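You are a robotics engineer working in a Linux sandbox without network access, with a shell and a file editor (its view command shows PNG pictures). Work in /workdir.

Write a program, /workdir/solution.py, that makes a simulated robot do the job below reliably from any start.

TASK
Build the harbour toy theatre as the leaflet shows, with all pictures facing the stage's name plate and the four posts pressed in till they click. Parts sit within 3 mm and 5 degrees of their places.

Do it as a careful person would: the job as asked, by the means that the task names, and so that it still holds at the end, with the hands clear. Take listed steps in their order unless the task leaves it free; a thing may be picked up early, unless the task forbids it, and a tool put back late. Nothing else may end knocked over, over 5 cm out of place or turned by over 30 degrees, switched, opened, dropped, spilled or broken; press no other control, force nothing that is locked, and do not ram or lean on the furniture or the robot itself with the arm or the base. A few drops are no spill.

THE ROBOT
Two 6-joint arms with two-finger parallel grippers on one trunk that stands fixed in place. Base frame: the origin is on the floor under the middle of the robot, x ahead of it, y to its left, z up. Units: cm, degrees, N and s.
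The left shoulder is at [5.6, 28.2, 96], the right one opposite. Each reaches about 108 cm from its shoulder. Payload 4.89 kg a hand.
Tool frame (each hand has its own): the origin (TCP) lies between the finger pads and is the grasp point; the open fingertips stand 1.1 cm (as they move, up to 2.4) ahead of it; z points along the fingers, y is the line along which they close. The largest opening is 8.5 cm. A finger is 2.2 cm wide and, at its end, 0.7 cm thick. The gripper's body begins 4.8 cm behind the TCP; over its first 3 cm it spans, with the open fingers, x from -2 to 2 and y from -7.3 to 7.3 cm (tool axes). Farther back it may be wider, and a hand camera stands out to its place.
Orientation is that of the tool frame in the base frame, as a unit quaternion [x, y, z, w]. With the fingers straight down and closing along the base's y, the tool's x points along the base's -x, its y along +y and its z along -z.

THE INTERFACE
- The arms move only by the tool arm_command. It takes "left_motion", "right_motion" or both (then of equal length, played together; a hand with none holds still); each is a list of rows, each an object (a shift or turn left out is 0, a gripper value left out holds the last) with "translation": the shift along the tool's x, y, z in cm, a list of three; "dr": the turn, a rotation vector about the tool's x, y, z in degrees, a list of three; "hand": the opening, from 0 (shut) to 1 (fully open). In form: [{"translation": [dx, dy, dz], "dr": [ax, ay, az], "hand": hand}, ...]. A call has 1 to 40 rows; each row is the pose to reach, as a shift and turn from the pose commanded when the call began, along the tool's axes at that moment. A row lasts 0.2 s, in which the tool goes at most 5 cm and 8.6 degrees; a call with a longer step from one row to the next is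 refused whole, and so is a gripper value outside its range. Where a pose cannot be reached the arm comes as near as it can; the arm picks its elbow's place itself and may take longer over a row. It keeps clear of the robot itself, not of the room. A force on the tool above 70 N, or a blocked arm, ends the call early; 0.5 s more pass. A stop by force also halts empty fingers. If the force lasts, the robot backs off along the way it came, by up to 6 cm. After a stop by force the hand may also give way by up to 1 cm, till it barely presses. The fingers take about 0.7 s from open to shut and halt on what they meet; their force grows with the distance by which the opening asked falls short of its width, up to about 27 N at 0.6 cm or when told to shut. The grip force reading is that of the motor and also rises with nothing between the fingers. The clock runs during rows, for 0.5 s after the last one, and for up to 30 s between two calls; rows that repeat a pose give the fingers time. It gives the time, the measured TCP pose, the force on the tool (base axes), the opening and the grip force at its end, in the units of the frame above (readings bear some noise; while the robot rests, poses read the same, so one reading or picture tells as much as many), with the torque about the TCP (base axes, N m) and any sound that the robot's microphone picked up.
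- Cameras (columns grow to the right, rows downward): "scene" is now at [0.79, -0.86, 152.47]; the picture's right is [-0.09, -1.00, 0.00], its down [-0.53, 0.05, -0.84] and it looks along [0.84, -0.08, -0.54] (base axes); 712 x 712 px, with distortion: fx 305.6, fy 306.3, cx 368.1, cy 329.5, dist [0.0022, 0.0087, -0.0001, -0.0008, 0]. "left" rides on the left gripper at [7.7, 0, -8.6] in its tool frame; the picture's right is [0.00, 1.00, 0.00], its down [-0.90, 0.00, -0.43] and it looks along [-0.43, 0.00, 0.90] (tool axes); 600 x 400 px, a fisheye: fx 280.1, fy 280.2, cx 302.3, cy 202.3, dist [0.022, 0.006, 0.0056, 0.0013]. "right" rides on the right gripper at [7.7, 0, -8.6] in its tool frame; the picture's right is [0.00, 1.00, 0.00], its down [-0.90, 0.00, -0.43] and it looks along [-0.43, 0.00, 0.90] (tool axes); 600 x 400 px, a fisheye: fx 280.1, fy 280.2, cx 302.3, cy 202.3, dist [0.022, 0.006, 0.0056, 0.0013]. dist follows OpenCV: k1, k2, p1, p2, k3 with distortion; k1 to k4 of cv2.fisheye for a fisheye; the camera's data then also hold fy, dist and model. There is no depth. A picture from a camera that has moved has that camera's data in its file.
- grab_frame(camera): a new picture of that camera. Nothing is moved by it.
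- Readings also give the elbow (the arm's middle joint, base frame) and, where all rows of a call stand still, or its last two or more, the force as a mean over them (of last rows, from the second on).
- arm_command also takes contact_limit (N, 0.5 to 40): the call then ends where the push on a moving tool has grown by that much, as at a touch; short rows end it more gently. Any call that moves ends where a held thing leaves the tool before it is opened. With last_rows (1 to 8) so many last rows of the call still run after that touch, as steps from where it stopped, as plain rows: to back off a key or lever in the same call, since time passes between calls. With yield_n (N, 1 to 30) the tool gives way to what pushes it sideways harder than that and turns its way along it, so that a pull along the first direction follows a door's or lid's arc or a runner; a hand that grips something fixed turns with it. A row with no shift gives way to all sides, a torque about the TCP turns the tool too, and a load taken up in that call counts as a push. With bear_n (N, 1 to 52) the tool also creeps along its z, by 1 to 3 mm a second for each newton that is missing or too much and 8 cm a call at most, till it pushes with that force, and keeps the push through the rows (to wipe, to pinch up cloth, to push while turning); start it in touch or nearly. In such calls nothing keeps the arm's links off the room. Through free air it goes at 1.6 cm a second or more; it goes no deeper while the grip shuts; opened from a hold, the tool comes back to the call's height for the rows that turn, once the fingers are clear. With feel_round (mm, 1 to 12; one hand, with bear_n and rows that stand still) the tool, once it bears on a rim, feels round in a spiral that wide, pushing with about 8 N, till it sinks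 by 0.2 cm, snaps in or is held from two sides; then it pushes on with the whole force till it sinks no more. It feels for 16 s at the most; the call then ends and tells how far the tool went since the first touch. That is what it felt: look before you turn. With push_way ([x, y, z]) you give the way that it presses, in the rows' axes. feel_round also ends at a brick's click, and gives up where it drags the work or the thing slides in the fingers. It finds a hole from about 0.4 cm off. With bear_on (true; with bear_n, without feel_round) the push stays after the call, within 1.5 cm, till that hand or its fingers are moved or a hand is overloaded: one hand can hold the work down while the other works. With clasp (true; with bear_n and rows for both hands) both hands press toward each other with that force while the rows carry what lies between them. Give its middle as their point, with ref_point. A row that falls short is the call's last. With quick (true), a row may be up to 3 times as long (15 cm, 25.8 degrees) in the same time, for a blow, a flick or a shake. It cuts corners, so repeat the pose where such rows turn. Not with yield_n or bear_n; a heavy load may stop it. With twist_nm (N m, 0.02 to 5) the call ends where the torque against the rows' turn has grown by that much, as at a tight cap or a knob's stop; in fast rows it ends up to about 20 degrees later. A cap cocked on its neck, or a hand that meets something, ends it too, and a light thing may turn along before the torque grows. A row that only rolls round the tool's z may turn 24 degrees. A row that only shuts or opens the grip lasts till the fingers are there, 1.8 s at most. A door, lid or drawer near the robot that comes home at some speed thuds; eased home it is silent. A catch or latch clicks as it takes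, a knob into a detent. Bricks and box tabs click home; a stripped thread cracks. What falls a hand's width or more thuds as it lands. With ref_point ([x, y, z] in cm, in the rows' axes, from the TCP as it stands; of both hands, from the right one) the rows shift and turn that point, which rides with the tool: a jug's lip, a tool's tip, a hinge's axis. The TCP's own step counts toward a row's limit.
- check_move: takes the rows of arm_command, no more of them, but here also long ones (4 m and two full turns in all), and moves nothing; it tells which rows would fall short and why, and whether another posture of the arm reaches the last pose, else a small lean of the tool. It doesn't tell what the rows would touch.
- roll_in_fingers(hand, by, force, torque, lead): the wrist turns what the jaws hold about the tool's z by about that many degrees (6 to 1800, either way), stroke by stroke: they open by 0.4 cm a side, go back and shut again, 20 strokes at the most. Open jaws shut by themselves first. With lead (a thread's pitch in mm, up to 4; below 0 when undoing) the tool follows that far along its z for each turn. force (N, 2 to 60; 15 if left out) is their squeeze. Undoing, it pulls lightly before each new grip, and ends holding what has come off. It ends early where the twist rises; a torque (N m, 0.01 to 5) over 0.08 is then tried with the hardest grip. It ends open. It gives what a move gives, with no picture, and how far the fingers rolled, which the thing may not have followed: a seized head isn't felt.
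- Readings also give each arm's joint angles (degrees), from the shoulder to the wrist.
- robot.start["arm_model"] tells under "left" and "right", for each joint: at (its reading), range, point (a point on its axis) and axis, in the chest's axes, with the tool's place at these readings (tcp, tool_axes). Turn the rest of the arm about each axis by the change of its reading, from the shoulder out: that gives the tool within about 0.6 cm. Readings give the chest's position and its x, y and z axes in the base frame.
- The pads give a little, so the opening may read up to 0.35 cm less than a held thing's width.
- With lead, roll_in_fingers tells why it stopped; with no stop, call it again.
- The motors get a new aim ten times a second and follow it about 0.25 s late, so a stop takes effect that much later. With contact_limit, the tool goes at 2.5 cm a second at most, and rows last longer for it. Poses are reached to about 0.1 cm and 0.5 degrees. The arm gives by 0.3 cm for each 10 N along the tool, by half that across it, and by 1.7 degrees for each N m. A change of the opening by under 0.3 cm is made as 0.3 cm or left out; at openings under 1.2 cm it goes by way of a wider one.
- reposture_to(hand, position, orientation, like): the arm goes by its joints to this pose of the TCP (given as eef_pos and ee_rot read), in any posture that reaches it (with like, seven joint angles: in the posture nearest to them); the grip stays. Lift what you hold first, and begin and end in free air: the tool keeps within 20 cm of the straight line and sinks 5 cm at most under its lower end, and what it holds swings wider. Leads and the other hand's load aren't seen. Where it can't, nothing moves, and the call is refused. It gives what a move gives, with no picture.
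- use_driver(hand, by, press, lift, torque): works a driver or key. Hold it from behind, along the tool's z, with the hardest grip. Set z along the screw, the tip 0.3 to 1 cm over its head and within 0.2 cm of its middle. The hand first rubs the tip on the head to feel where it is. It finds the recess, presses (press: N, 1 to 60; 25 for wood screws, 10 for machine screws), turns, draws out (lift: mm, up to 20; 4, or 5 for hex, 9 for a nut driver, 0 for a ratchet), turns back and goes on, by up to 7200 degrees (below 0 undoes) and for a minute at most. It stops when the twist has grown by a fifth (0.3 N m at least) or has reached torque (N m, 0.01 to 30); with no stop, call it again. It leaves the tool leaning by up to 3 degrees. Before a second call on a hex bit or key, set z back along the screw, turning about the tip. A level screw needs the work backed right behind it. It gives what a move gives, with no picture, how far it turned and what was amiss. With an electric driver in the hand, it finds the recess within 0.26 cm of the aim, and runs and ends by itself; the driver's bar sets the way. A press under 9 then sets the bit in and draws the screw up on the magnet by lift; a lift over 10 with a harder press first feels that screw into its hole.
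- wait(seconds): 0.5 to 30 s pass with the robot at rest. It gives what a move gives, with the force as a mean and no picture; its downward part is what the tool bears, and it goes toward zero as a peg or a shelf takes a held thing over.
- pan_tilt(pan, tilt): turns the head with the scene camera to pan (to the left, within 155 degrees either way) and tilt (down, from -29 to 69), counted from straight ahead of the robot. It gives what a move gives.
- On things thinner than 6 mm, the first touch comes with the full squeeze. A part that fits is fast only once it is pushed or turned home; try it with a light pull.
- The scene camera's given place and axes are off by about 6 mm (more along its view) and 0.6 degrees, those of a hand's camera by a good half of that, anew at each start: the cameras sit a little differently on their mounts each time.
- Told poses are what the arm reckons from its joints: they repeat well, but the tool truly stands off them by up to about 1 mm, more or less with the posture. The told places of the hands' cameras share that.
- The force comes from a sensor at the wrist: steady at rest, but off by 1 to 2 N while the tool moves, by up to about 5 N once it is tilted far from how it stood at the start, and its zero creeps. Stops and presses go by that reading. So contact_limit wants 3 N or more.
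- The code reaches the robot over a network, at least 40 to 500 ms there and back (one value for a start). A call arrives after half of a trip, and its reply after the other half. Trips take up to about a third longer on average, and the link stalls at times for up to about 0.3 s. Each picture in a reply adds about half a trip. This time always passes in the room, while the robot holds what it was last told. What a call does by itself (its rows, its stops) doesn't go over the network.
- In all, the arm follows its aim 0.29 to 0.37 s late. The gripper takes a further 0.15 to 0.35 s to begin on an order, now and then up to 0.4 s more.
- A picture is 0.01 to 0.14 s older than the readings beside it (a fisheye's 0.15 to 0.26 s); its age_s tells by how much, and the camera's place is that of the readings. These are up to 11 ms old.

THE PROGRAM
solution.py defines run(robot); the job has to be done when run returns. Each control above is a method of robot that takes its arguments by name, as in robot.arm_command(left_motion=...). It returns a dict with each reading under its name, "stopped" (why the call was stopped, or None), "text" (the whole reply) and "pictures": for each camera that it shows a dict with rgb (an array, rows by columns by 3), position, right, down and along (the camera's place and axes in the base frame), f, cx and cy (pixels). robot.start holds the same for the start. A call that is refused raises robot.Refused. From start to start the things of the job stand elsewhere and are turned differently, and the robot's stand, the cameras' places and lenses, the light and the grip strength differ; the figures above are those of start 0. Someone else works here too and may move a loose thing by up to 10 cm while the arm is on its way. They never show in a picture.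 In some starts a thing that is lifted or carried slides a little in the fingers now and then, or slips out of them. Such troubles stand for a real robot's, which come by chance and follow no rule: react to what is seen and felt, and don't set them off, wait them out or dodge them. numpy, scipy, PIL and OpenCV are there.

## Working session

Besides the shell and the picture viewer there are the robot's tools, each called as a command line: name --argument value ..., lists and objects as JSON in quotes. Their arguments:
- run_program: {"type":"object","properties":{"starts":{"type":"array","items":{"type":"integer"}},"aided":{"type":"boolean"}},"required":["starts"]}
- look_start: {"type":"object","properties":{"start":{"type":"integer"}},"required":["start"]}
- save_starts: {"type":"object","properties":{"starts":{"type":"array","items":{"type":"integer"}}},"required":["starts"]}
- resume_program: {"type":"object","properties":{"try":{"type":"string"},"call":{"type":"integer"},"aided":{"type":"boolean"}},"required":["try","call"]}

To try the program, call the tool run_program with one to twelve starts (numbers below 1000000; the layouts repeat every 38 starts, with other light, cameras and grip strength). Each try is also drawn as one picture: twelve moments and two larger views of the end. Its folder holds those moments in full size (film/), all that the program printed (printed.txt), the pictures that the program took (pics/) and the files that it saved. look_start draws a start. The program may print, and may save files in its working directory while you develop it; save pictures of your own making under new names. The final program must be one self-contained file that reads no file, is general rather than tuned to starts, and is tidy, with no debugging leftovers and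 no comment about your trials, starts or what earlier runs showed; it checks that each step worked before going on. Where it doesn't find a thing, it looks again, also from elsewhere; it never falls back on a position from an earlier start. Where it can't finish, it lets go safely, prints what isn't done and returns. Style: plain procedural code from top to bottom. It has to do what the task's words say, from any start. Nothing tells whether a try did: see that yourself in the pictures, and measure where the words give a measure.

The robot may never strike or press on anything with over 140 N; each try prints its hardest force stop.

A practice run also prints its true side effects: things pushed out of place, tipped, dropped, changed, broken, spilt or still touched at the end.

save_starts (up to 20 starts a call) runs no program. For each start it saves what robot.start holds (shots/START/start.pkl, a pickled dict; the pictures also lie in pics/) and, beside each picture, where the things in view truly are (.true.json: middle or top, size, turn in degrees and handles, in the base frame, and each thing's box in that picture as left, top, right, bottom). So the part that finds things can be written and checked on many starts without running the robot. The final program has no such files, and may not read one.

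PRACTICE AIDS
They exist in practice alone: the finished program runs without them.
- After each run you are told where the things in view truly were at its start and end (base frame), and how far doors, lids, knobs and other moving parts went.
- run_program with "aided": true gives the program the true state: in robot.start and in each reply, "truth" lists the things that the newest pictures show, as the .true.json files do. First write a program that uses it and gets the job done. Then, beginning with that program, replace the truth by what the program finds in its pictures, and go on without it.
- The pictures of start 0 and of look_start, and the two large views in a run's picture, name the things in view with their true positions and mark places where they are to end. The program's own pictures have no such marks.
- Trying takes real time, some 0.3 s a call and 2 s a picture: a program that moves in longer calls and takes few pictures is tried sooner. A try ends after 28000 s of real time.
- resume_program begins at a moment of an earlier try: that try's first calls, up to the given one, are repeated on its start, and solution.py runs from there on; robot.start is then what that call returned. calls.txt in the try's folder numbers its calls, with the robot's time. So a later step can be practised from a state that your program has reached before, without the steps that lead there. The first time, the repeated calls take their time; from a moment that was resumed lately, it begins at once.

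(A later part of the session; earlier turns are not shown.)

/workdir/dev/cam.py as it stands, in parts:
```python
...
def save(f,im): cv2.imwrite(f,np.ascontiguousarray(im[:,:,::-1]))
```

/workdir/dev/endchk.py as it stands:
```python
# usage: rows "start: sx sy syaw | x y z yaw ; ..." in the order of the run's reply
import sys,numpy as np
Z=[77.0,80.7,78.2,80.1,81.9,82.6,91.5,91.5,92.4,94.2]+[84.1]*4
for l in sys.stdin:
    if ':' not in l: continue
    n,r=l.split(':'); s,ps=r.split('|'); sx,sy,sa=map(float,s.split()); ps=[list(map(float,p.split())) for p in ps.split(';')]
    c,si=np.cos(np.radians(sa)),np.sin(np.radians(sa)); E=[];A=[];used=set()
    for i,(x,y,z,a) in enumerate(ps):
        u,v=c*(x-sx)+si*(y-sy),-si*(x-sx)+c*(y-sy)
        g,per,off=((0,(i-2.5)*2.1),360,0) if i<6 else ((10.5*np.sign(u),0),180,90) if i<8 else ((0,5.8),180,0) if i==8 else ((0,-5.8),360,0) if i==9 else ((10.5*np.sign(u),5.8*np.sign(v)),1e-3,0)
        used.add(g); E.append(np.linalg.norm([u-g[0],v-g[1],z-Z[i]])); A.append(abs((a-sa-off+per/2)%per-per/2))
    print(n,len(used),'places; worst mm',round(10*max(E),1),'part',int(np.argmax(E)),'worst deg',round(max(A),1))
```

run_program --starts '[153,154,155,156,158,159,160,162,163,164,165,166]'

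```text
start 153: the program ran to its end; ended at 1651 s after 620 calls; force stops 0; side effects: none; picture: runs/051_start153/film.png
truly, at the start (base frame, cm): toy theatre stage middle [83.6, 2.4, 75.0], turned -175.0 degrees; low wave flat middle [80.2, 27.2, 76.8], turned -84.0 degrees; sailing boat flat middle [87.2, 27.9, 80.5], turned -84.0 degrees; high wave flat middle [76.7, 26.8, 78.0], turned -84.0 degrees; harbour houses flat middle [83.7, 27.5, 79.9], turned -84.0 degrees; lighthouse hill flat middle [90.6, 28.3, 81.7], turned -84.0 degrees; night sky flat middle [94.1, 28.7, 82.4], turned -84.0 degrees; blue side rail middle [81.7, -24.6, 74.8], turned -88.0 degrees; blue side rail middle [86.9, -28.3, 74.8], turned -86.0 degrees; plain back beam middle [91.8, -26.0, 74.8], turned -87.0 degrees; sunburst front beam middle [96.8, -25.7, 76.6], turned -87.0 degrees; red theatre post middle [75.9, -17.9, 83.7], turned -87.0 degrees; red theatre post middle [76.3, -23.9, 83.7], turned -87.0 degrees; red theatre post middle [76.6, -29.9, 83.7], turned -87.0 degrees; red theatre post middle [77.0, -35.9, 83.7], turned -87.0 degrees; scenery holder middle [85.4, 27.7, 74.9], turned -84.0 degrees
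truly, at the end (base frame, cm): toy theatre stage middle [64.6, -1.4, 75.0], turned -174.0 degrees; low wave flat middle [64.1, 3.8, 77.0], turned -174.0 degrees; sailing boat flat middle [64.3, 1.7, 80.7], turned -174.0 degrees; high wave flat middle [64.5, -0.4, 78.2], turned -174.0 degrees; harbour houses flat middle [64.7, -2.5, 80.1], turned -174.0 degrees; lighthouse hill flat middle [64.9, -4.6, 81.9], turned -174.0 degrees; night sky flat middle [65.2, -6.6, 82.6], turned -174.0 degrees; blue side rail middle [75.0, -0.4, 91.5], turned 96.0 degrees; blue side rail middle [54.2, -2.6, 91.5], turned 96.0 degrees; plain back beam middle [65.3, -7.2, 92.4], turned 6.0 degrees; sunburst front beam middle [64.0, 4.3, 94.2], turned -174.0 degrees; red theatre post middle [53.5, 3.2, 84.1], turned 6.0 degrees; red theatre post middle [54.7, -8.3, 84.1], turned 6.0 degrees; red theatre post middle [74.4, 5.5, 84.1], turned 6.0 degrees; red theatre post middle [75.6, -6.1, 84.1], turned 6.0 degrees
Trouble with the high wave: the high wave doesn't go into its place.
The theatre is built.

start 154: the program ran to its end; ended at 1649 s after 554 calls; force stops 0; side effects: none; picture: runs/051_start154/film.png
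truly, at the start (base frame, cm): toy theatre stage middle [88.9, -11.0, 75.0], turned 32.0 degrees; low wave flat middle [85.4, 15.4, 76.8], turned -87.0 degrees; sailing boat flat middle [92.4, 15.8, 80.5], turned -87.0 degrees; high wave flat middle [81.9, 15.2, 78.0], turned -87.0 degrees; harbour houses flat middle [88.9, 15.6, 79.9], turned -87.0 degrees; lighthouse hill flat middle [95.9, 16.0, 81.7], turned -87.0 degrees; night sky flat middle [99.4, 16.2, 82.4], turned -87.0 degrees; blue side rail middle [87.0, -40.2, 74.8], turned -89.0 degrees; blue side rail middle [92.2, -44.0, 74.8], turned -87.0 degrees; plain back beam middle [97.1, -41.8, 74.8], turned -88.0 degrees; sunburst front beam middle [102.1, -41.7, 76.6], turned -88.0 degrees; red theatre post middle [81.4, -33.4, 83.7], turned -88.0 degrees; red theatre post middle [81.6, -39.4, 83.7], turned -88.0 degrees; red theatre post middle [81.8, -45.4, 83.7], turned -88.0 degrees; red theatre post middle [82.0, -51.4, 83.7], turned -88.0 degrees; theatre frame tray middle [91.7, -42.0, 74.8], turned -88.0 degrees
truly, at the end (base frame, cm): toy theatre stage middle [62.6, -3.7, 75.0], turned 30.0 degrees; low wave flat middle [65.1, -8.3, 77.0], turned 30.0 degrees; sailing boat flat middle [64.2, -6.5, 80.7], turned 30.0 degrees; high wave flat middle [63.1, -4.6, 78.2], turned 30.0 degrees; harbour houses flat middle [62.0, -2.8, 80.1], turned 30.0 degrees; lighthouse hill flat middle [61.0, -1.0, 81.9], turned 30.0 degrees; night sky flat middle [60.0, 0.8, 82.6], turned 30.0 degrees; blue side rail middle [53.5, -8.9, 91.5], turned -60.0 degrees; blue side rail middle [71.7, 1.5, 91.5], turned -60.0 degrees; plain back beam middle [59.7, 1.4, 92.4], turned 30.0 degrees; sunburst front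 beam middle [65.4, -8.7, 94.2], turned 30.0 degrees; red theatre post middle [50.6, -3.9, 84.1], turned 30.0 degrees; red theatre post middle [68.8, 6.5, 84.1], turned 30.0 degrees; red theatre post middle [56.3, -14.0, 84.1], turned 29.0 degrees; red theatre post middle [74.6, -3.6, 84.1], turned 29.0 degrees
Trouble with the plain beam: it isn't where it was seen.
The theatre is built.

start 155: the program ran to its end; ended at 1548 s after 551 calls; force stops 0; side effects: none; picture: runs/051_start155/film.png
truly, at the start (base frame, cm): toy theatre stage middle [77.8, -0.9, 75.0], turned 0.0 degrees; low wave flat middle [81.0, 33.6, 76.8], turned -115.0 degrees; sailing boat flat middle [87.4, 30.7, 80.5], turned -115.0 degrees; high wave flat middle [77.8, 35.1, 78.0], turned -115.0 degrees; harbour houses flat middle [84.2, 32.2, 79.9], turned -115.0 degrees; lighthouse hill flat middle [90.5, 29.2, 81.7], turned -115.0 degrees; night sky flat middle [93.7, 27.7, 82.4], turned -115.0 degrees; blue side rail middle [81.9, -26.5, 74.8], turned -91.0 degrees; blue side rail middle [86.9, -30.5, 74.8], turned -89.0 degrees; plain back beam middle [91.9, -28.5, 74.8], turned -90.0 degrees; sunburst front beam middle [96.9, -28.5, 76.6], turned -90.0 degrees; red theatre post middle [76.5, -19.5, 83.7], turned -90.0 degrees; red theatre post middle [76.5, -25.5, 83.7], turned -90.0 degrees; red theatre post middle [76.5, -31.5, 83.7], turned -90.0 degrees; red theatre post middle [76.5, -37.5, 83.7], turned -90.0 degrees; scenery holder middle [85.8, 31.4, 74.9], turned -115.0 degrees
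truly, at the end (base frame, cm): toy theatre stage middle [64.8, -3.1, 75.0], turned 0.0 degrees; low wave flat middle [64.8, -8.4, 77.0], turned 0.0 degrees; sailing boat flat middle [64.9, -6.3, 80.7], turned 0.0 degrees; high wave flat middle [64.9, -4.2, 78.2], turned 0.0 degrees; harbour houses flat middle [64.8, -2.1, 80.1], turned 0.0 degrees; lighthouse hill flat middle [64.8, 0.0, 81.9], turned 0.0 degrees; night sky flat middle [64.9, 2.1, 82.6], turned 0.0 degrees; blue side rail middle [54.4, -3.2, 91.5], turned 90.0 degrees; blue side rail middle [75.3, -3.2, 91.5], turned 90.0 degrees; plain back beam middle [64.9, 2.7, 92.4], turned 0.0 degrees; sunburst front beam middle [64.9, -9.0, 94.2], turned 0.0 degrees; red theatre post middle [54.3, 2.7, 84.1], turned -12.0 degrees; red theatre post middle [54.3, -8.9, 84.1], turned -1.0 degrees; red theatre post middle [75.3, 2.7, 84.1], turned 0.0 degrees; red theatre post middle [75.3, -8.9, 84.1], turned 0.0 degrees
Trouble with the low wave: the left arm fell short of [83. 38. 82.]: stopped in row 5 (left hand): the held thing left the tool; the commanded pose is now the measured one.
The theatre is built.

start 156: the program ran to its end; ended at 1458 s after 516 calls; force stops 0; side effects: none; picture: runs/051_start156/film.png
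truly, at the start (base frame, cm): toy theatre stage middle [82.5, -3.3, 75.0], turned -174.0 degrees; low wave flat middle [80.2, 26.3, 76.8], turned -72.0 degrees; sailing boat flat middle [86.8, 28.4, 80.5], turned -72.0 degrees; high wave flat middle [76.8, 25.2, 78.0], turned -72.0 degrees; harbour houses flat middle [83.5, 27.3, 79.9], turned -72.0 degrees; lighthouse hill flat middle [90.2, 29.4, 81.7], turned -72.0 degrees; night sky flat middle [93.5, 30.5, 82.4], turned -72.0 degrees; blue side rail middle [81.9, -31.5, 74.8], turned -91.0 degrees; blue side rail middle [86.9, -35.5, 74.8], turned -89.0 degrees; plain back beam middle [91.9, -33.5, 74.8], turned -90.0 degrees; sunburst front beam middle [96.9, -33.5, 76.6], turned -90.0 degrees; red theatre post middle [76.5, -24.5, 83.7], turned -90.0 degrees; red theatre post middle [76.5, -30.5, 83.7], turned -90.0 degrees; red theatre post middle [76.5, -36.5, 83.7], turned -90.0 degrees; red theatre post middle [76.5, -42.5, 83.7], turned -90.0 degrees; scenery holder middle [85.2, 27.8, 74.9], turned -72.0 degrees
truly, at the end (base frame, cm): toy theatre stage middle [64.5, -2.9, 75.0], turned -174.0 degrees; low wave flat middle [63.9, 2.3, 77.0], turned -174.0 degrees; sailing boat flat middle [64.1, 0.2, 80.7], turned -174.0 degrees; high wave flat middle [64.4, -1.8, 78.2], turned -174.0 degrees; harbour houses flat middle [64.6, -3.9, 80.1], turned -174.0 degrees; lighthouse hill flat middle [64.8, -6.0, 81.9], turned -174.0 degrees; night sky flat middle [65.1, -8.1, 82.6], turned -174.0 degrees; blue side rail middle [75.0, -1.8, 91.5], turned 96.0 degrees; blue side rail middle [54.0, -3.9, 91.5], turned 96.0 degrees; plain back beam middle [65.1, -8.6, 92.4], turned 6.0 degrees; sunburst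 front beam middle [63.9, 2.9, 94.2], turned -174.0 degrees; red theatre post middle [53.5, 1.8, 84.1], turned 6.0 degrees; red theatre post middle [54.7, -9.8, 84.1], turned 6.0 degrees; red theatre post middle [74.4, 4.0, 84.1], turned 5.0 degrees; red theatre post middle [75.6, -7.5, 84.1], turned 6.0 degrees
The theatre is built.

start 158: the program ran to its end; ended at 1684 s after 581 calls; force stops 0; side effects: none; picture: runs/051_start158/film.png
truly, at the start (base frame, cm): toy theatre stage middle [88.0, -4.8, 75.0], turned -18.0 degrees; low wave flat middle [80.3, 19.5, 76.8], turned -90.0 degrees; sailing boat flat middle [87.3, 19.5, 80.5], turned -90.0 degrees; high wave flat middle [76.8, 19.5, 78.0], turned -90.0 degrees; harbour houses flat middle [83.8, 19.5, 79.9], turned -90.0 degrees; lighthouse hill flat middle [90.8, 19.5, 81.7], turned -90.0 degrees; night sky flat middle [94.3, 19.5, 82.4], turned -90.0 degrees; blue side rail middle [81.5, -30.6, 74.8], turned -92.0 degrees; blue side rail middle [86.8, -37.8, 74.8], turned -85.0 degrees; plain back beam middle [91.7, -35.4, 74.8], turned -86.0 degrees; sunburst front beam middle [96.7, -35.0, 76.6], turned -86.0 degrees; red theatre post middle [75.6, -27.6, 83.7], turned -86.0 degrees; red theatre post middle [76.1, -33.6, 83.7], turned -86.0 degrees; red theatre post middle [76.5, -39.5, 83.7], turned -86.0 degrees; red theatre post middle [77.0, -45.5, 83.7], turned -86.0 degrees; scenery holder middle [85.5, 19.5, 74.9], turned -90.0 degrees
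truly, at the end (base frame, cm): toy theatre stage middle [64.7, -3.2, 75.0], turned -18.0 degrees; low wave flat middle [63.1, -8.2, 77.0], turned -18.0 degrees; sailing boat flat middle [63.7, -6.2, 80.7], turned -18.0 degrees; high wave flat middle [64.4, -4.2, 78.2], turned -18.0 degrees; harbour houses flat middle [65.1, -2.2, 80.1], turned -18.0 degrees; lighthouse hill flat middle [65.7, -0.2, 81.9], turned -18.0 degrees; night sky flat middle [66.3, 1.8, 82.6], turned -18.0 degrees; blue side rail middle [54.8, 0.1, 91.5], turned 72.0 degrees; blue side rail middle [74.7, -6.5, 91.5], turned 72.0 degrees; plain back beam middle [66.6, 2.4, 92.4], turned -18.0 degrees; sunburst front beam middle [62.9, -8.8, 94.2], turned -18.0 degrees; red theatre post middle [56.5, 5.6, 84.1], turned -25.0 degrees; red theatre post middle [52.9, -5.5, 84.1], turned -27.0 degrees; red theatre post middle [76.5, -0.9, 84.1], turned 162.0 degrees; red theatre post middle [72.9, -12.0, 84.1], turned 175.0 degrees
Trouble with the low wave: the left arm fell short of [80. 24. 91.]: stopped in row 5 (left hand): the held thing left the tool; the commanded pose is now the measured one.
The theatre is built.

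start 159: the program ran to its end; ended at 1475 s after 541 calls; force stops 0; side effects: none; picture: runs/051_start159/film.png
truly, at the start (base frame, cm): toy theatre stage middle [82.6, -5.9, 75.0], turned 15.0 degrees; low wave flat middle [84.8, 19.8, 76.8], turned -81.0 degrees; sailing boat flat middle [91.8, 20.9, 80.5], turned -81.0 degrees; high wave flat middle [81.4, 19.3, 78.0], turned -81.0 degrees; harbour houses flat middle [88.3, 20.3, 79.9], turned -81.0 degrees; lighthouse hill flat middle [95.2, 21.4, 81.7], turned -81.0 degrees; night sky flat middle [98.7, 22.0, 82.4], turned -81.0 degrees; blue side rail middle [86.9, -36.5, 74.8], turned -91.0 degrees; blue side rail middle [91.9, -40.5, 74.8], turned -89.0 degrees; plain back beam middle [96.9, -38.5, 74.8], turned -90.0 degrees; sunburst front beam middle [101.9, -38.5, 76.6], turned -90.0 degrees; red theatre post middle [81.5, -29.5, 83.7], turned -90.0 degrees; red theatre post middle [81.5, -35.5, 83.7], turned -90.0 degrees; red theatre post middle [81.5, -41.5, 83.7], turned -90.0 degrees; red theatre post middle [81.5, -47.5, 83.7], turned -90.0 degrees; scenery holder middle [90.0, 20.6, 74.9], turned -81.0 degrees
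truly, at the end (base frame, cm): toy theatre stage middle [64.4, -3.4, 75.0], turned 15.0 degrees; low wave flat middle [65.7, -8.4, 77.0], turned 15.0 degrees; sailing boat flat middle [65.2, -6.4, 80.7], turned 15.0 degrees; high wave flat middle [64.7, -4.4, 78.2], turned 15.0 degrees; harbour houses flat middle [64.1, -2.3, 80.1], turned 14.0 degrees; lighthouse hill flat middle [63.5, -0.3, 81.9], turned 15.0 degrees; night sky flat middle [63.0, 1.7, 82.6], turned 15.0 degrees; blue side rail middle [54.3, -6.0, 91.5], turned 104.0 degrees; blue side rail middle [74.5, -0.8, 91.5], turned 104.0 degrees; plain back beam middle [62.9, 2.3, 92.4], turned 14.0 degrees; sunburst front beam middle [65.9, -9.0, 94.2], turned 15.0 degrees; red theatre post middle [52.7, -0.4, 84.1], turned 14.0 degrees; red theatre post middle [73.1, 4.9, 84.1], turned 15.0 degrees; red theatre post middle [55.7, -11.6, 84.1], turned 13.0 degrees; red theatre post middle [76.0, -6.3, 84.1], turned 15.0 degrees
The theatre is built.

start 160: the program ran to its end; ended at 1430 s after 522 calls; force stops 0; side effects: none; picture: runs/051_start160/film.png
truly, at the start (base frame, cm): toy theatre stage middle [77.2, -4.3, 75.0], turned -173.0 degrees; low wave flat middle [80.8, 30.3, 76.8], turned -103.0 degrees; sailing boat flat middle [87.6, 28.7, 80.5], turned -103.0 degrees; high wave flat middle [77.4, 31.1, 78.0], turned -103.0 degrees; harbour houses flat middle [84.2, 29.5, 79.9], turned -103.0 degrees; lighthouse hill flat middle [91.0, 27.9, 81.7], turned -103.0 degrees; night sky flat middle [94.4, 27.1, 82.4], turned -103.0 degrees; blue side rail middle [81.9, -31.5, 74.8], turned -91.0 degrees; blue side rail middle [86.9, -35.5, 74.8], turned -89.0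 degrees; plain back beam middle [93.3, -32.1, 74.8], turned -90.0 degrees; sunburst front beam middle [96.9, -33.5, 76.6], turned -90.0 degrees; red theatre post middle [76.5, -24.5, 83.7], turned -90.0 degrees; red theatre post middle [76.5, -30.5, 83.7], turned -90.0 degrees; red theatre post middle [76.5, -36.5, 83.7], turned -90.0 degrees; red theatre post middle [76.5, -42.5, 83.7], turned -90.0 degrees; scenery holder middle [85.9, 29.1, 74.9], turned -103.0 degrees
truly, at the end (base frame, cm): toy theatre stage middle [64.9, -2.9, 75.0], turned -174.0 degrees; low wave flat middle [64.3, 2.3, 77.0], turned -173.0 degrees; sailing boat flat middle [64.5, 0.2, 80.7], turned -173.0 degrees; high wave flat middle [64.8, -1.9, 78.2], turned -173.0 degrees; harbour houses flat middle [65.0, -4.0, 80.1], turned -174.0 degrees; lighthouse hill flat middle [65.2, -6.1, 81.9], turned -173.0 degrees; night sky flat middle [65.5, -8.1, 82.6], turned -174.0 degrees; blue side rail middle [75.3, -1.8, 91.5], turned 96.0 degrees; blue side rail middle [54.5, -4.1, 91.5], turned 97.0 degrees; plain back beam middle [65.6, -8.7, 92.4], turned 6.0 degrees; sunburst front beam middle [64.3, 2.9, 94.2], turned -173.0 degrees; red theatre post middle [53.8, 1.6, 84.1], turned 6.0 degrees; red theatre post middle [74.6, 4.0, 84.1], turned 7.0 degrees; red theatre post middle [55.1, -9.9, 84.1], turned 6.0 degrees; red theatre post middle [76.0, -7.5, 84.1], turned 7.0 degrees
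The theatre is built.

start 162: the program ran to its end; ended at 1451 s after 543 calls; force stops 0; side effects: none; picture: runs/051_start162/film.png
truly, at the start (base frame, cm): toy theatre stage middle [84.2, 1.9, 75.0], turned -163.0 degrees; low wave flat middle [85.5, 25.9, 76.8], turned -77.0 degrees; sailing boat flat middle [92.3, 27.5, 80.5], turned -77.0 degrees; high wave flat middle [82.1, 25.1, 78.0], turned -77.0 degrees; harbour houses flat middle [88.9, 26.7, 79.9], turned -77.0 degrees; lighthouse hill flat middle [95.7, 28.3, 81.7], turned -77.0 degrees; night sky flat middle [99.1, 29.1, 82.4], turned -77.0 degrees; blue side rail middle [86.9, -26.5, 74.8], turned -91.0 degrees; blue side rail middle [91.9, -30.5, 74.8], turned -89.0 degrees; plain back beam middle [96.9, -28.5, 74.8], turned -90.0 degrees; sunburst front beam middle [101.9, -28.5, 76.6], turned -90.0 degrees; red theatre post middle [81.5, -19.5, 83.7], turned -90.0 degrees; red theatre post middle [81.5, -25.5, 83.7], turned -90.0 degrees; red theatre post middle [81.5, -31.5, 83.7], turned -90.0 degrees; red theatre post middle [81.5, -37.5, 83.7], turned -90.0 degrees; scenery holder middle [90.6, 27.1, 74.9], turned -77.0 degrees
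truly, at the end (base frame, cm): toy theatre stage middle [64.3, -2.5, 75.0], turned -164.0 degrees; low wave flat middle [62.8, 2.5, 77.0], turned -164.0 degrees; sailing boat flat middle [63.4, 0.5, 80.7], turned -164.0 degrees; high wave flat middle [64.0, -1.5, 78.2], turned -164.0 degrees; harbour houses flat middle [64.6, -3.5, 80.1], turned -164.0 degrees; lighthouse hill flat middle [65.1, -5.6, 81.9], turned -164.0 degrees; night sky flat middle [65.8, -7.5, 82.6], turned -164.0 degrees; blue side rail middle [74.3, 0.4, 91.5], turned 106.0 degrees; blue side rail middle [54.2, -5.5, 91.5], turned 106.0 degrees; plain back beam middle [66.0, -8.1, 92.4], turned 16.0 degrees; sunburst front beam middle [62.6, 3.1, 94.2], turned -164.0 degrees; red theatre post middle [52.6, 0.1, 84.1], turned 16.0 degrees; red theatre post middle [55.8, -11.0, 84.1], turned 17.0 degrees; red theatre post middle [72.8, 6.0, 84.1], turned 16.0 degrees; red theatre post middle [76.0, -5.2, 84.1], turned 16.0 degrees
The theatre is built.

start 163: the program ran to its end; ended at 1595 s after 555 calls; force stops 0; side effects: none; picture: runs/051_start163/film.png
truly, at the start (base frame, cm): toy theatre stage middle [87.4, 2.4, 75.0], turned -94.0 degrees; low wave flat middle [79.8, 29.8, 76.8], turned -79.0 degrees; sailing boat flat middle [86.7, 31.1, 80.5], turned -79.0 degrees; high wave flat middle [76.4, 29.1, 78.0], turned -79.0 degrees; harbour houses flat middle [83.2, 30.5, 79.9], turned -79.0 degrees; lighthouse hill flat middle [90.1, 31.8, 81.7], turned -79.0 degrees; night sky flat middle [93.6, 32.5, 82.4], turned -79.0 degrees; blue side rail middle [82.2, -26.9, 74.8], turned -94.0 degrees; blue side rail middle [86.8, -26.2, 74.8], turned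 -94.0 degrees; plain back beam middle [92.1, -29.4, 74.8], turned -93.0 degrees; sunburst front beam middle [97.1, -29.6, 76.6], turned -93.0 degrees; red theatre post middle [77.1, -19.7, 83.7], turned -93.0 degrees; red theatre post middle [76.9, -25.7, 83.7], turned -93.0 degrees; red theatre post middle [76.6, -31.7, 83.7], turned -93.0 degrees; red theatre post middle [76.3, -37.7, 83.7], turned -93.0 degrees; theatre frame tray middle [86.7, -29.1, 74.8], turned -93.0 degrees
truly, at the end (base frame, cm): toy theatre stage middle [63.6, -3.4, 75.0], turned -94.0 degrees; low wave flat middle [58.4, -3.0, 77.0], turned -94.0 degrees; sailing boat flat middle [60.5, -3.1, 80.7], turned -94.0 degrees; high wave flat middle [62.6, -3.3, 78.2], turned -94.0 degrees; harbour houses flat middle [64.6, -3.4, 80.1], turned -94.0 degrees; lighthouse hill flat middle [66.8, -3.6, 81.9], turned -94.0 degrees; night sky flat middle [68.8, -3.8, 82.6], turned -94.0 degrees; blue side rail middle [64.4, 7.0, 91.5], turned -4.0 degrees; blue side rail middle [62.8, -13.8, 91.5], turned -4.0 degrees; plain back beam middle [69.4, -3.9, 92.4], turned 86.0 degrees; sunburst front beam middle [57.9, -2.9, 94.2], turned -94.0 degrees; red theatre post middle [58.6, 7.5, 84.1], turned -95.0 degrees; red theatre post middle [70.2, 6.6, 84.1], turned -95.0 degrees; red theatre post middle [57.0, -13.5, 84.1], turned 88.0 degrees; red theatre post middle [68.6, -14.3, 84.1], turned 86.0 degrees
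The theatre is built.

start 164: the program ran to its end; ended at 1618 s after 546 calls; force stops 0; side effects: none; picture: runs/051_start164/film.png
truly, at the start (base frame, cm): toy theatre stage middle [78.8, -1.0, 75.0], turned 138.0 degrees; low wave flat middle [80.7, 26.2, 76.8], turned -87.0 degrees; sailing boat flat middle [87.7, 26.5, 80.5], turned -87.0 degrees; high wave flat middle [77.2, 26.1, 78.0], turned -87.0 degrees; harbour houses flat middle [84.2, 26.4, 79.9], turned -87.0 degrees; lighthouse hill flat middle [91.2, 26.7, 81.7], turned -87.0 degrees; night sky flat middle [94.7, 26.8, 82.4], turned -87.0 degrees; blue side rail middle [81.9, -31.5, 74.8], turned -91.0 degrees; blue side rail middle [86.9, -35.5, 74.8], turned -89.0 degrees; plain back beam middle [91.9, -33.5, 74.8], turned -90.0 degrees; sunburst front beam middle [96.9, -33.5, 76.6], turned -90.0 degrees; red theatre post middle [76.5, -24.5, 83.7], turned -90.0 degrees; red theatre post middle [76.5, -30.5, 83.7], turned -90.0 degrees; red theatre post middle [76.5, -36.5, 83.7], turned -90.0 degrees; red theatre post middle [76.5, -42.5, 83.7], turned -90.0 degrees; theatre frame tray middle [86.5, -33.5, 74.8], turned -90.0 degrees
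truly, at the end (base frame, cm): toy theatre stage middle [64.6, -2.7, 75.0], turned 138.0 degrees; low wave flat middle [68.1, 1.2, 77.0], turned 138.0 degrees; sailing boat flat middle [66.7, -0.3, 80.7], turned 138.0 degrees; high wave flat middle [65.3, -1.9, 78.2], turned 138.0 degrees; harbour houses flat middle [63.9, -3.5, 80.1], turned 138.0 degrees; lighthouse hill flat middle [62.5, -5.1, 81.9], turned 138.0 degrees; night sky flat middle [61.1, -6.6, 82.6], turned 138.0 degrees; blue side rail middle [72.4, -9.8, 91.5], turned 48.0 degrees; blue side rail middle [56.8, 4.4, 91.5], turned 48.0 degrees; plain back beam middle [60.8, -7.0, 92.4], turned -42.0 degrees; sunburst front beam middle [68.6, 1.6, 94.2], turned 138.0 degrees; red theatre post middle [60.8, 8.6, 84.1], turned -30.0 degrees; red theatre post middle [53.0, 0.1, 84.1], turned -42.0 degrees; red theatre post middle [76.3, -5.5, 84.1], turned 137.0 degrees; red theatre post middle [68.5, -14.1, 84.1], turned 138.0 degrees
Trouble with the plain beam: it isn't where it was seen.
The theatre is built.

start 165: the program ran to its end; ended at 1612 s after 547 calls; force stops 0; side effects: none; picture: runs/051_start165/film.png
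truly, at the start (base frame, cm): toy theatre stage middle [84.2, -8.2, 75.0], turned -30.0 degrees; low wave flat middle [80.6, 19.9, 76.8], turned -97.0 degrees; sailing boat flat middle [87.5, 19.1, 80.5], turned -97.0 degrees; high wave flat middle [77.1, 20.3, 78.0], turned -97.0 degrees; harbour houses flat middle [84.0, 19.5, 79.9], turned -97.0 degrees; lighthouse hill flat middle [91.0, 18.7, 81.7], turned -97.0 degrees; night sky flat middle [94.5, 18.3, 82.4], turned -97.0 degrees; blue side rail middle [81.8, -37.1, 74.8], turned -92.0 degrees; blue side rail middle [86.8, -41.2, 74.8], turned -90.0 degrees; plain back beam middle [91.8, -39.3, 74.8], turned -91.0 degrees; sunburst front beam middle [96.8, -39.4, 76.6], turned -91.0 degrees; red theatre post middle [76.6, -30.0, 83.7], turned -91.0 degrees; red theatre post middle [76.5, -36.0, 83.7], turned -91.0 degrees; red theatre post middle [76.3, -42.0, 83.7], turned -91.0 degrees; red theatre post middle [76.2, -48.0, 83.7], turned -91.0 degrees; theatre frame tray middle [86.4, -39.2, 74.8], turned -91.0 degrees
truly, at the end (base frame, cm): toy theatre stage middle [64.0, -3.4, 75.0], turned -30.0 degrees; low wave flat middle [61.4, -8.0, 77.0], turned -30.0 degrees; sailing boat flat middle [62.4, -6.1, 80.7], turned -30.0 degrees; high wave flat middle [63.5, -4.4, 78.2], turned -30.0 degrees; harbour houses flat middle [64.5, -2.5, 80.1], turned -30.0 degrees; lighthouse hill flat middle [65.6, -0.7, 81.9], turned -30.0 degrees; night sky flat middle [66.6, 1.1, 82.6], turned -30.0 degrees; blue side rail middle [54.8, 1.8, 91.5], turned 60.0 degrees; blue side rail middle [73.1, -8.6, 91.5], turned 60.0 degrees; plain back beam middle [66.9, 1.6, 92.4], turned -29.0 degrees; sunburst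 front beam middle [61.2, -8.5, 94.2], turned -30.0 degrees; red theatre post middle [57.7, 6.8, 84.1], turned -31.0 degrees; red theatre post middle [52.0, -3.3, 84.1], turned -30.0 degrees; red theatre post middle [76.0, -3.6, 84.1], turned 150.0 degrees; red theatre post middle [70.2, -13.7, 84.1], turned 151.0 degrees
The theatre is built.

start 166: the program ran to its end; ended at 1747 s after 583 calls; force stops 0; side effects: none; picture: runs/051_start166/film.png
truly, at the start (base frame, cm): toy theatre stage middle [86.7, -7.3, 75.0], turned -148.0 degrees; low wave flat middle [79.9, 21.3, 76.8], turned -90.0 degrees; sailing boat flat middle [86.9, 21.4, 80.5], turned -90.0 degrees; high wave flat middle [76.4, 21.3, 78.0], turned -90.0 degrees; harbour houses flat middle [83.4, 21.4, 79.9], turned -90.0 degrees; lighthouse hill flat middle [90.4, 21.4, 81.7], turned -90.0 degrees; night sky flat middle [93.9, 21.4, 82.4], turned -90.0 degrees; blue side rail middle [81.9, -36.5, 74.8], turned -91.0 degrees; blue side rail middle [86.9, -40.5, 74.8], turned -89.0 degrees; plain back beam middle [91.9, -38.5, 74.8], turned -90.0 degrees; sunburst front beam middle [96.9, -38.5, 76.6], turned -90.0 degrees; red theatre post middle [76.5, -29.5, 83.7], turned -90.0 degrees; red theatre post middle [76.5, -35.5, 83.7], turned -90.0 degrees; red theatre post middle [76.5, -41.5, 83.7], turned -90.0 degrees; red theatre post middle [76.5, -47.5, 83.7], turned -90.0 degrees; scenery holder middle [85.2, 21.4, 74.9], turned -90.0 degrees
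truly, at the end (base frame, cm): toy theatre stage middle [64.5, -2.5, 75.0], turned -148.0 degrees; low wave flat middle [61.7, 1.9, 77.0], turned -148.0 degrees; sailing boat flat middle [62.8, 0.1, 80.7], turned -148.0 degrees; high wave flat middle [63.9, -1.6, 78.2], turned -148.0 degrees; harbour houses flat middle [65.1, -3.4, 80.1], turned -148.0 degrees; lighthouse hill flat middle [66.1, -5.2, 81.9], turned -148.0 degrees; night sky flat middle [67.3, -7.0, 82.6], turned -148.0 degrees; blue side rail middle [73.4, 3.0, 91.5], turned -58.0 degrees; blue side rail middle [55.7, -8.1, 91.5], turned -58.0 degrees; plain back beam middle [67.6, -7.5, 92.4], turned 32.0 degrees; sunburst front beam middle [61.5, 2.4, 94.2], turned -148.0 degrees; red theatre post middle [70.3, 8.0, 84.1], turned 32.0 degrees; red theatre post middle [52.5, -3.2, 84.1], turned 32.0 degrees; red theatre post middle [76.5, -1.8, 84.1], turned 41.0 degrees; red theatre post middle [58.7, -13.0, 84.1], turned 39.0 degrees
Trouble with the sailing boat: the left arm fell short of [ 65.   1. 104.]: stopped in row 5 (left hand): the held thing left the tool; the commanded pose is now the measured one.
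The theatre is built.
```

```bash
cd /workdir && cmp solution.py dev/solution_049.py && python dev/endchk.py <<'EOF'
153: 64.6 -1.4 -174|64.1 3.8 77.0 -174;64.3 1.7 80.7 -174;64.5 -0.4 78.2 -174;64.7 -2.5 80.1 -174;64.9 -4.6 81.9 -174;65.2 -6.6 82.6 -174;75.0 -0.4 91.5 96;54.2 -2.6 91.5 96;65.3 -7.2 92.4 6;64.0 4.3 94.2 -174;53.5 3.2 84.1 6;54.7 -8.3 84.1 6;74.4 5.5 84.1 6;75.6 -6.1 84.1 6
154: 62.6 -3.7 30|65.1 -8.3 77.0 30;64.2 -6.5 80.7 30;63.1 -4.6 78.2 30;62.0 -2.8 80.1 30;61.0 -1.0 81.9 30;60.0 0.8 82.6 30;53.5 -8.9 91.5 -60;71.7 1.5 91.5 -60;59.7 1.4 92.4 30;65.4 -8.7 94.2 30;50.6 -3.9 84.1 30;68.8 6.5 84.1 30;56.3 -14.0 84.1 29;74.6 -3.6 84.1 29
155: 64.8 -3.1 0|64.8 -8.4 77.0 0;64.9 -6.3 80.7 0;64.9 -4.2 78.2 0;64.8 -2.1 80.1 0;64.8 0.0 81.9 0;64.9 2.1 82.6 0;54.4 -3.2 91.5 90;75.3 -3.2 91.5 90;64.9 2.7 92.4 0;64.9 -9.0 94.2 0;54.3 2.7 84.1 -12;54.3 -8.9 84.1 -1;75.3 2.7 84.1 0;75.3 -8.9 84.1 0
156: 64.5 -2.9 -174|63.9 2.3 77.0 -174;64.1 0.2 80.7 -174;64.4 -1.8 78.2 -174;64.6 -3.9 80.1 -174;64.8 -6.0 81.9 -174;65.1 -8.1 82.6 -174;75.0 -1.8 91.5 96;54.0 -3.9 91.5 96;65.1 -8.6 92.4 6;63.9 2.9 94.2 -174;53.5 1.8 84.1 6;54.7 -9.8 84.1 6;74.4 4.0 84.1 5;75.6 -7.5 84.1 6
158: 64.7 -3.2 -18|63.1 -8.2 77.0 -18;63.7 -6.2 80.7 -18;64.4 -4.2 78.2 -18;65.1 -2.2 80.1 -18;65.7 -0.2 81.9 -18;66.3 1.8 82.6 -18;54.8 0.1 91.5 72;74.7 -6.5 91.5 72;66.6 2.4 92.4 -18;62.9 -8.8 94.2 -18;56.5 5.6 84.1 -25;52.9 -5.5 84.1 -27;76.5 -0.9 84.1 162;72.9 -12.0 84.1 175
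159: 64.4 -3.4 15|65.7 -8.4 77.0 15;65.2 -6.4 80.7 15;64.7 -4.4 78.2 15;64.1 -2.3 80.1 14;63.5 -0.3 81.9 15;63.0 1.7 82.6 15;54.3 -6.0 91.5 104;74.5 -0.8 91.5 104;62.9 2.3 92.4 14;65.9 -9.0 94.2 15;52.7 -0.4 84.1 14;73.1 4.9 84.1 15;55.7 -11.6 84.1 13;76.0 -6.3 84.1 15
160: 64.9 -2.9 -174|64.3 2.3 77.0 -173;64.5 0.2 80.7 -173;64.8 -1.9 78.2 -173;65.0 -4.0 80.1 -174;65.2 -6.1 81.9 -173;65.5 -8.1 82.6 -174;75.3 -1.8 91.5 96;54.5 -4.1 91.5 97;65.6 -8.7 92.4 6;64.3 2.9 94.2 -173;53.8 1.6 84.1 6;74.6 4.0 84.1 7;55.1 -9.9 84.1 6;76.0 -7.5 84.1 7
162: 64.3 -2.5 -164|62.8 2.5 77.0 -164;63.4 0.5 80.7 -164;64.0 -1.5 78.2 -164;64.6 -3.5 80.1 -164;65.1 -5.6 81.9 -164;65.8 -7.5 82.6 -164;74.3 0.4 91.5 106;54.2 -5.5 91.5 106;66.0 -8.1 92.4 16;62.6 3.1 94.2 -164;52.6 0.1 84.1 16;55.8 -11.0 84.1 17;72.8 6.0 84.1 16;76.0 -5.2 84.1 16
163: 63.6 -3.4 -94|58.4 -3.0 77.0 -94;60.5 -3.1 80.7 -94;62.6 -3.3 78.2 -94;64.6 -3.4 80.1 -94;66.8 -3.6 81.9 -94;68.8 -3.8 82.6 -94;64.4 7.0 91.5 -4;62.8 -13.8 91.5 -4;69.4 -3.9 92.4 86;57.9 -2.9 94.2 -94;58.6 7.5 84.1 -95;70.2 6.6 84.1 -95;57.0 -13.5 84.1 88;68.6 -14.3 84.1 86
164: 64.6 -2.7 138|68.1 1.2 77.0 138;66.7 -0.3 80.7 138;65.3 -1.9 78.2 138;63.9 -3.5 80.1 138;62.5 -5.1 81.9 138;61.1 -6.6 82.6 138;72.4 -9.8 91.5 48;56.8 4.4 91.5 48;60.8 -7.0 92.4 -42;68.6 1.6 94.2 138;60.8 8.6 84.1 -30;53.0 0.1 84.1 -42;76.3 -5.5 84.1 137;68.5 -14.1 84.1 138
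165: 64.0 -3.4 -30|61.4 -8.0 77.0 -30;62.4 -6.1 80.7 -30;63.5 -4.4 78.2 -30;64.5 -2.5 80.1 -30;65.6 -0.7 81.9 -30;66.6 1.1 82.6 -30;54.8 1.8 91.5 60;73.1 -8.6 91.5 60;66.9 1.6 92.4 -29;61.2 -8.5 94.2 -30;57.7 6.8 84.1 -31;52.0 -3.3 84.1 -30;76.0 -3.6 84.1 150;70.2 -13.7 84.1 151
166: 64.5 -2.5 -148|61.7 1.9 77.0 -148;62.8 0.1 80.7 -148;63.9 -1.6 78.2 -148;65.1 -3.4 80.1 -148;66.1 -5.2 81.9 -148;67.3 -7.0 82.6 -148;73.4 3.0 91.5 -58;55.7 -8.1 91.5 -58;67.6 -7.5 92.4 32;61.5 2.4 94.2 -148;70.3 8.0 84.1 32;52.5 -3.2 84.1 32;76.5 -1.8 84.1 41;58.7 -13.0 84.1 39
EOF
grep -nE "open\(|truth|pickle|imwrite|\.save|TODO|debug" solution.py; ls runs/051_start153 ; ls runs/051_start153/pics | wc -l; sed -n 175,290p runs/051_start153/calls.txt | cut -c1-110
```

```text
153 14 places; worst mm 1.1 part 7 worst deg 0.0
154 14 places; worst mm 1.4 part 0 worst deg 0.0
155 14 places; worst mm 1.4 part 9 worst deg 0.0
156 14 places; worst mm 1.1 part 7 worst deg 0.0
158 14 places; worst mm 1.4 part 8 worst deg 0.0
159 14 places; worst mm 1.3 part 12 worst deg 1.0
160 14 places; worst mm 1.8 part 10 worst deg 1.0
162 14 places; worst mm 1.1 part 7 worst deg 0.0
163 14 places; worst mm 1.3 part 9 worst deg 0.0
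164 14 places; worst mm 1.3 part 10 worst deg 0.0
165 14 places; worst mm 1.3 part 10 worst deg 1.0
166 14 places; worst mm 1.1 part 7 worst deg 0.0
calls.txt
film
film.png
pics
printed.txt
solution.py
416
175 427.6 s grab_frame
176 427.7 s grab_frame
177 433.7 s arm_command
178 433.9 s grab_frame
179 434.0 s grab_frame
180 441.1 s arm_command
181 441.2 s grab_frame
182 441.4 s grab_frame
183 450.2 s arm_command
184 452.7 s arm_command
185 457.2 s arm_command
186 458.9 s arm_command
187 460.4 s arm_command
188 460.5 s grab_frame
189 460.6 s grab_frame
190 468.4 s arm_command
191 468.7 s grab_frame
192 468.8 s grab_frame
193 472.9 s arm_command
194 472.9 s grab_frame
195 473.1 s grab_frame
196 480.2 s arm_command
197 482.7 s arm_command
198 487.2 s arm_command
199 488.9 s arm_command
200 490.4 s arm_command
201 490.5 s grab_frame
202 490.7 s grab_frame
203 497.8 s arm_command
204 497.9 s grab_frame
205 498.0 s grab_frame
206 505.4 s arm_command
207 505.6 s grab_frame
208 505.7 s grab_frame
209 514.3 s arm_command
210 516.8 s arm_command
211 521.3 s arm_command
212 523.0 s arm_command
213 524.5 s arm_command
214 524.6 s grab_frame
215 524.7 s grab_frame
216 530.9 s arm_command
217 531.0 s grab_frame
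218 531.2 s grab_frame
219 539.1 s arm_command
220 539.2 s grab_frame
221 539.4 s grab_frame
222 545.3 s arm_command
223 547.8 s arm_command
224 552.3 s arm_command
225 554.2 s arm_command
226 555.7 s arm_command
227 555.8 s grab_frame
228 555.9 s grab_frame
229 564.4 s arm_command
230 564.5 s grab_frame
231 564.7 s grab_frame
232 575.8 s arm_command
233 578.1 s arm_command
234 581.4 s arm_command
235 584.1 s arm_command
236 586.9 s arm_command
237 588.8 s arm_command
238 590.5 s arm_command
239 592.2 s arm_command
240 593.9 s arm_command
241 595.8 s arm_command
242 599.7 s arm_command
243 604.4 s arm_command
244 604.5 s grab_frame
245 604.7 s grab_frame
246 615.6 s arm_command
247 615.7 s grab_frame
248 618.5 s arm_command
249 618.6 s grab_frame
250 621.3 s arm_command
251 621.4 s grab_frame
252 654.1 s arm_command
253 654.3 s grab_frame
254 662.7 s arm_command
255 662.9 s grab_frame
256 666.4 s arm_command
257 669.1 s arm_command
258 671.4 s arm_command
259 673.1 s arm_command
260 675.6 s arm_command
261 678.7 s arm_command
262 684.0 s arm_command
263 684.1 s grab_frame
264 684.3 s grab_frame
265 698.7 s arm_command
266 698.8 s grab_frame
267 699.0 s grab_frame
268 709.0 s arm_command
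269 711.5 s arm_command
270 713.2 s arm_command
271 714.7 s arm_command
272 714.8 s grab_frame
273 714.9 s grab_frame
274 723.6 s arm_command
275 725.5 s arm_command
276 727.6 s arm_command
277 732.9 s arm_command
278 735.0 s arm_command
279 737.7 s arm_command
280 737.8 s grab_frame
281 737.9 s grab_frame
282 745.9 s arm_command
283 746.0 s grab_frame
284 751.9 s arm_command
285 752.0 s grab_frame
286 755.1 s arm_command
287 756.8 s arm_command
288 758.7 s arm_command
289 761.2 s arm_command
290 763.5 s arm_command
```

```bash
cd /workdir && cat dev/sheet.py | head -20; ls runs/051_start153/pics | grep png | sed -n 50,100p | tr '\n' ' '; echo; awk '/grab_frame/{n++; if($1>=180 && $1<=270) printf "%s:%d ", $1, n}' runs/051_start153/calls.txt
```

```text
import sys,pickle,numpy as np,cv2
from PIL import Image
run=sys.argv[1]; ns=[int(x) for x in sys.argv[2:]]; ims=[]
for n in ns:
    m=pickle.load(open(f'/workdir/runs/{run}/v/{n:03d}.pkl','rb'))['picture']['rgb']
    if m.shape[0]>400: m=cv2.resize(m[235:415,225:495],(600,400),interpolation=cv2.INTER_CUBIC)
    m=np.ascontiguousarray(m); cv2.putText(m,str(n),(4,18),0,.6,(255,255,0),2); ims.append(m)
c=3 if len(ims)>4 else 2
while len(ims)%c: ims.append(0*ims[0])
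o=Image.fromarray(np.concatenate([np.concatenate(ims[i:i+c],1) for i in range(0,len(ims),c)]))
o.thumbnail((1560,1100)); o.save('/tmp/a.png')
157_left.png 158_right.png 161_left.png 162_right.png 168_left.png 169_right.png 177_left.png 178_scene.png 180_left.png 182_left.png 196_left.png 197_right.png 199_left.png 200_right.png 207_left.png 208_right.png 210_left.png 211_right.png 213_left.png 214_right.png 221_left.png 222_right.png 224_left.png 225_right.png 227_left.png 228_right.png 235_left.png 236_right.png 238_left.png 239_right.png 241_left.png 243_right.png 249_left.png 250_right.png 252_left.png 253_right.png 256_left.png 257_right.png 263_left.png 264_right.png 266_left.png 267_right.png 281_left.png 282_scene.png 284_left.png 286_left.png 288_left.png 291_left.png 293_left.png 301_left.png 302_right.png 
181:65 182:66 188:67 189:68 191:69 192:70 194:71 195:72 201:73 202:74 204:75 205:76 207:77 208:78 214:79 215:80 217:81 218:82 220:83 221:84 227:85 228:86 230:87 231:88 244:89 245:90 247:91 249:92 251:93 253:94 255:95 263:96 264:97 266:98 267:99 
```

```bash
cd /workdir/runs/051_start153/pics && python - <<'EOF'
from PIL import Image, ImageDraw
names="197_right 200_right 208_right 222_right 250_right 264_right 199_left 207_left 263_left".split()
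o=Image.new("RGB",(1560,1040))
for i,n in enumerate(names):
    m=Image.open(n+".png").convert("RGB")
    m=m.crop((170,60,430,233)) if "right" in n else m
    m=m.resize((520,346),Image.BICUBIC); ImageDraw.Draw(m).text((4,4),n,fill=(255,255,0)); o.paste(m,(520*(i%3),346*(i//3)))
o.save("/tmp/b.png")
EOF
```

```text
(no output)
```

View /tmp/b.png

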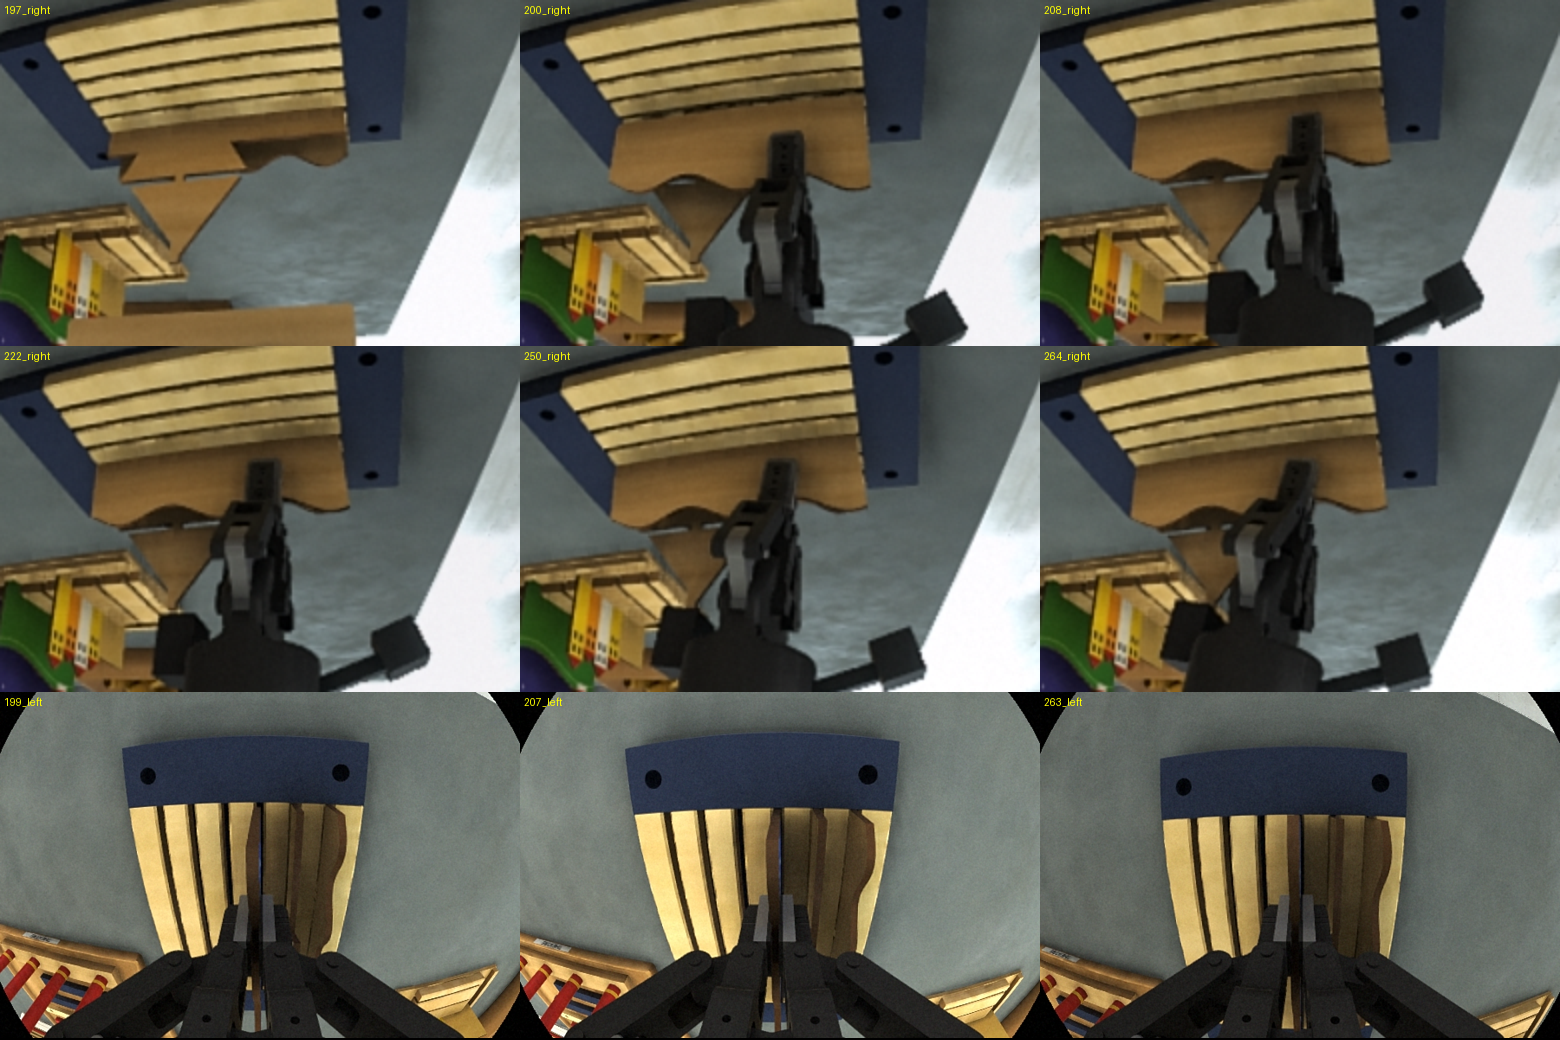

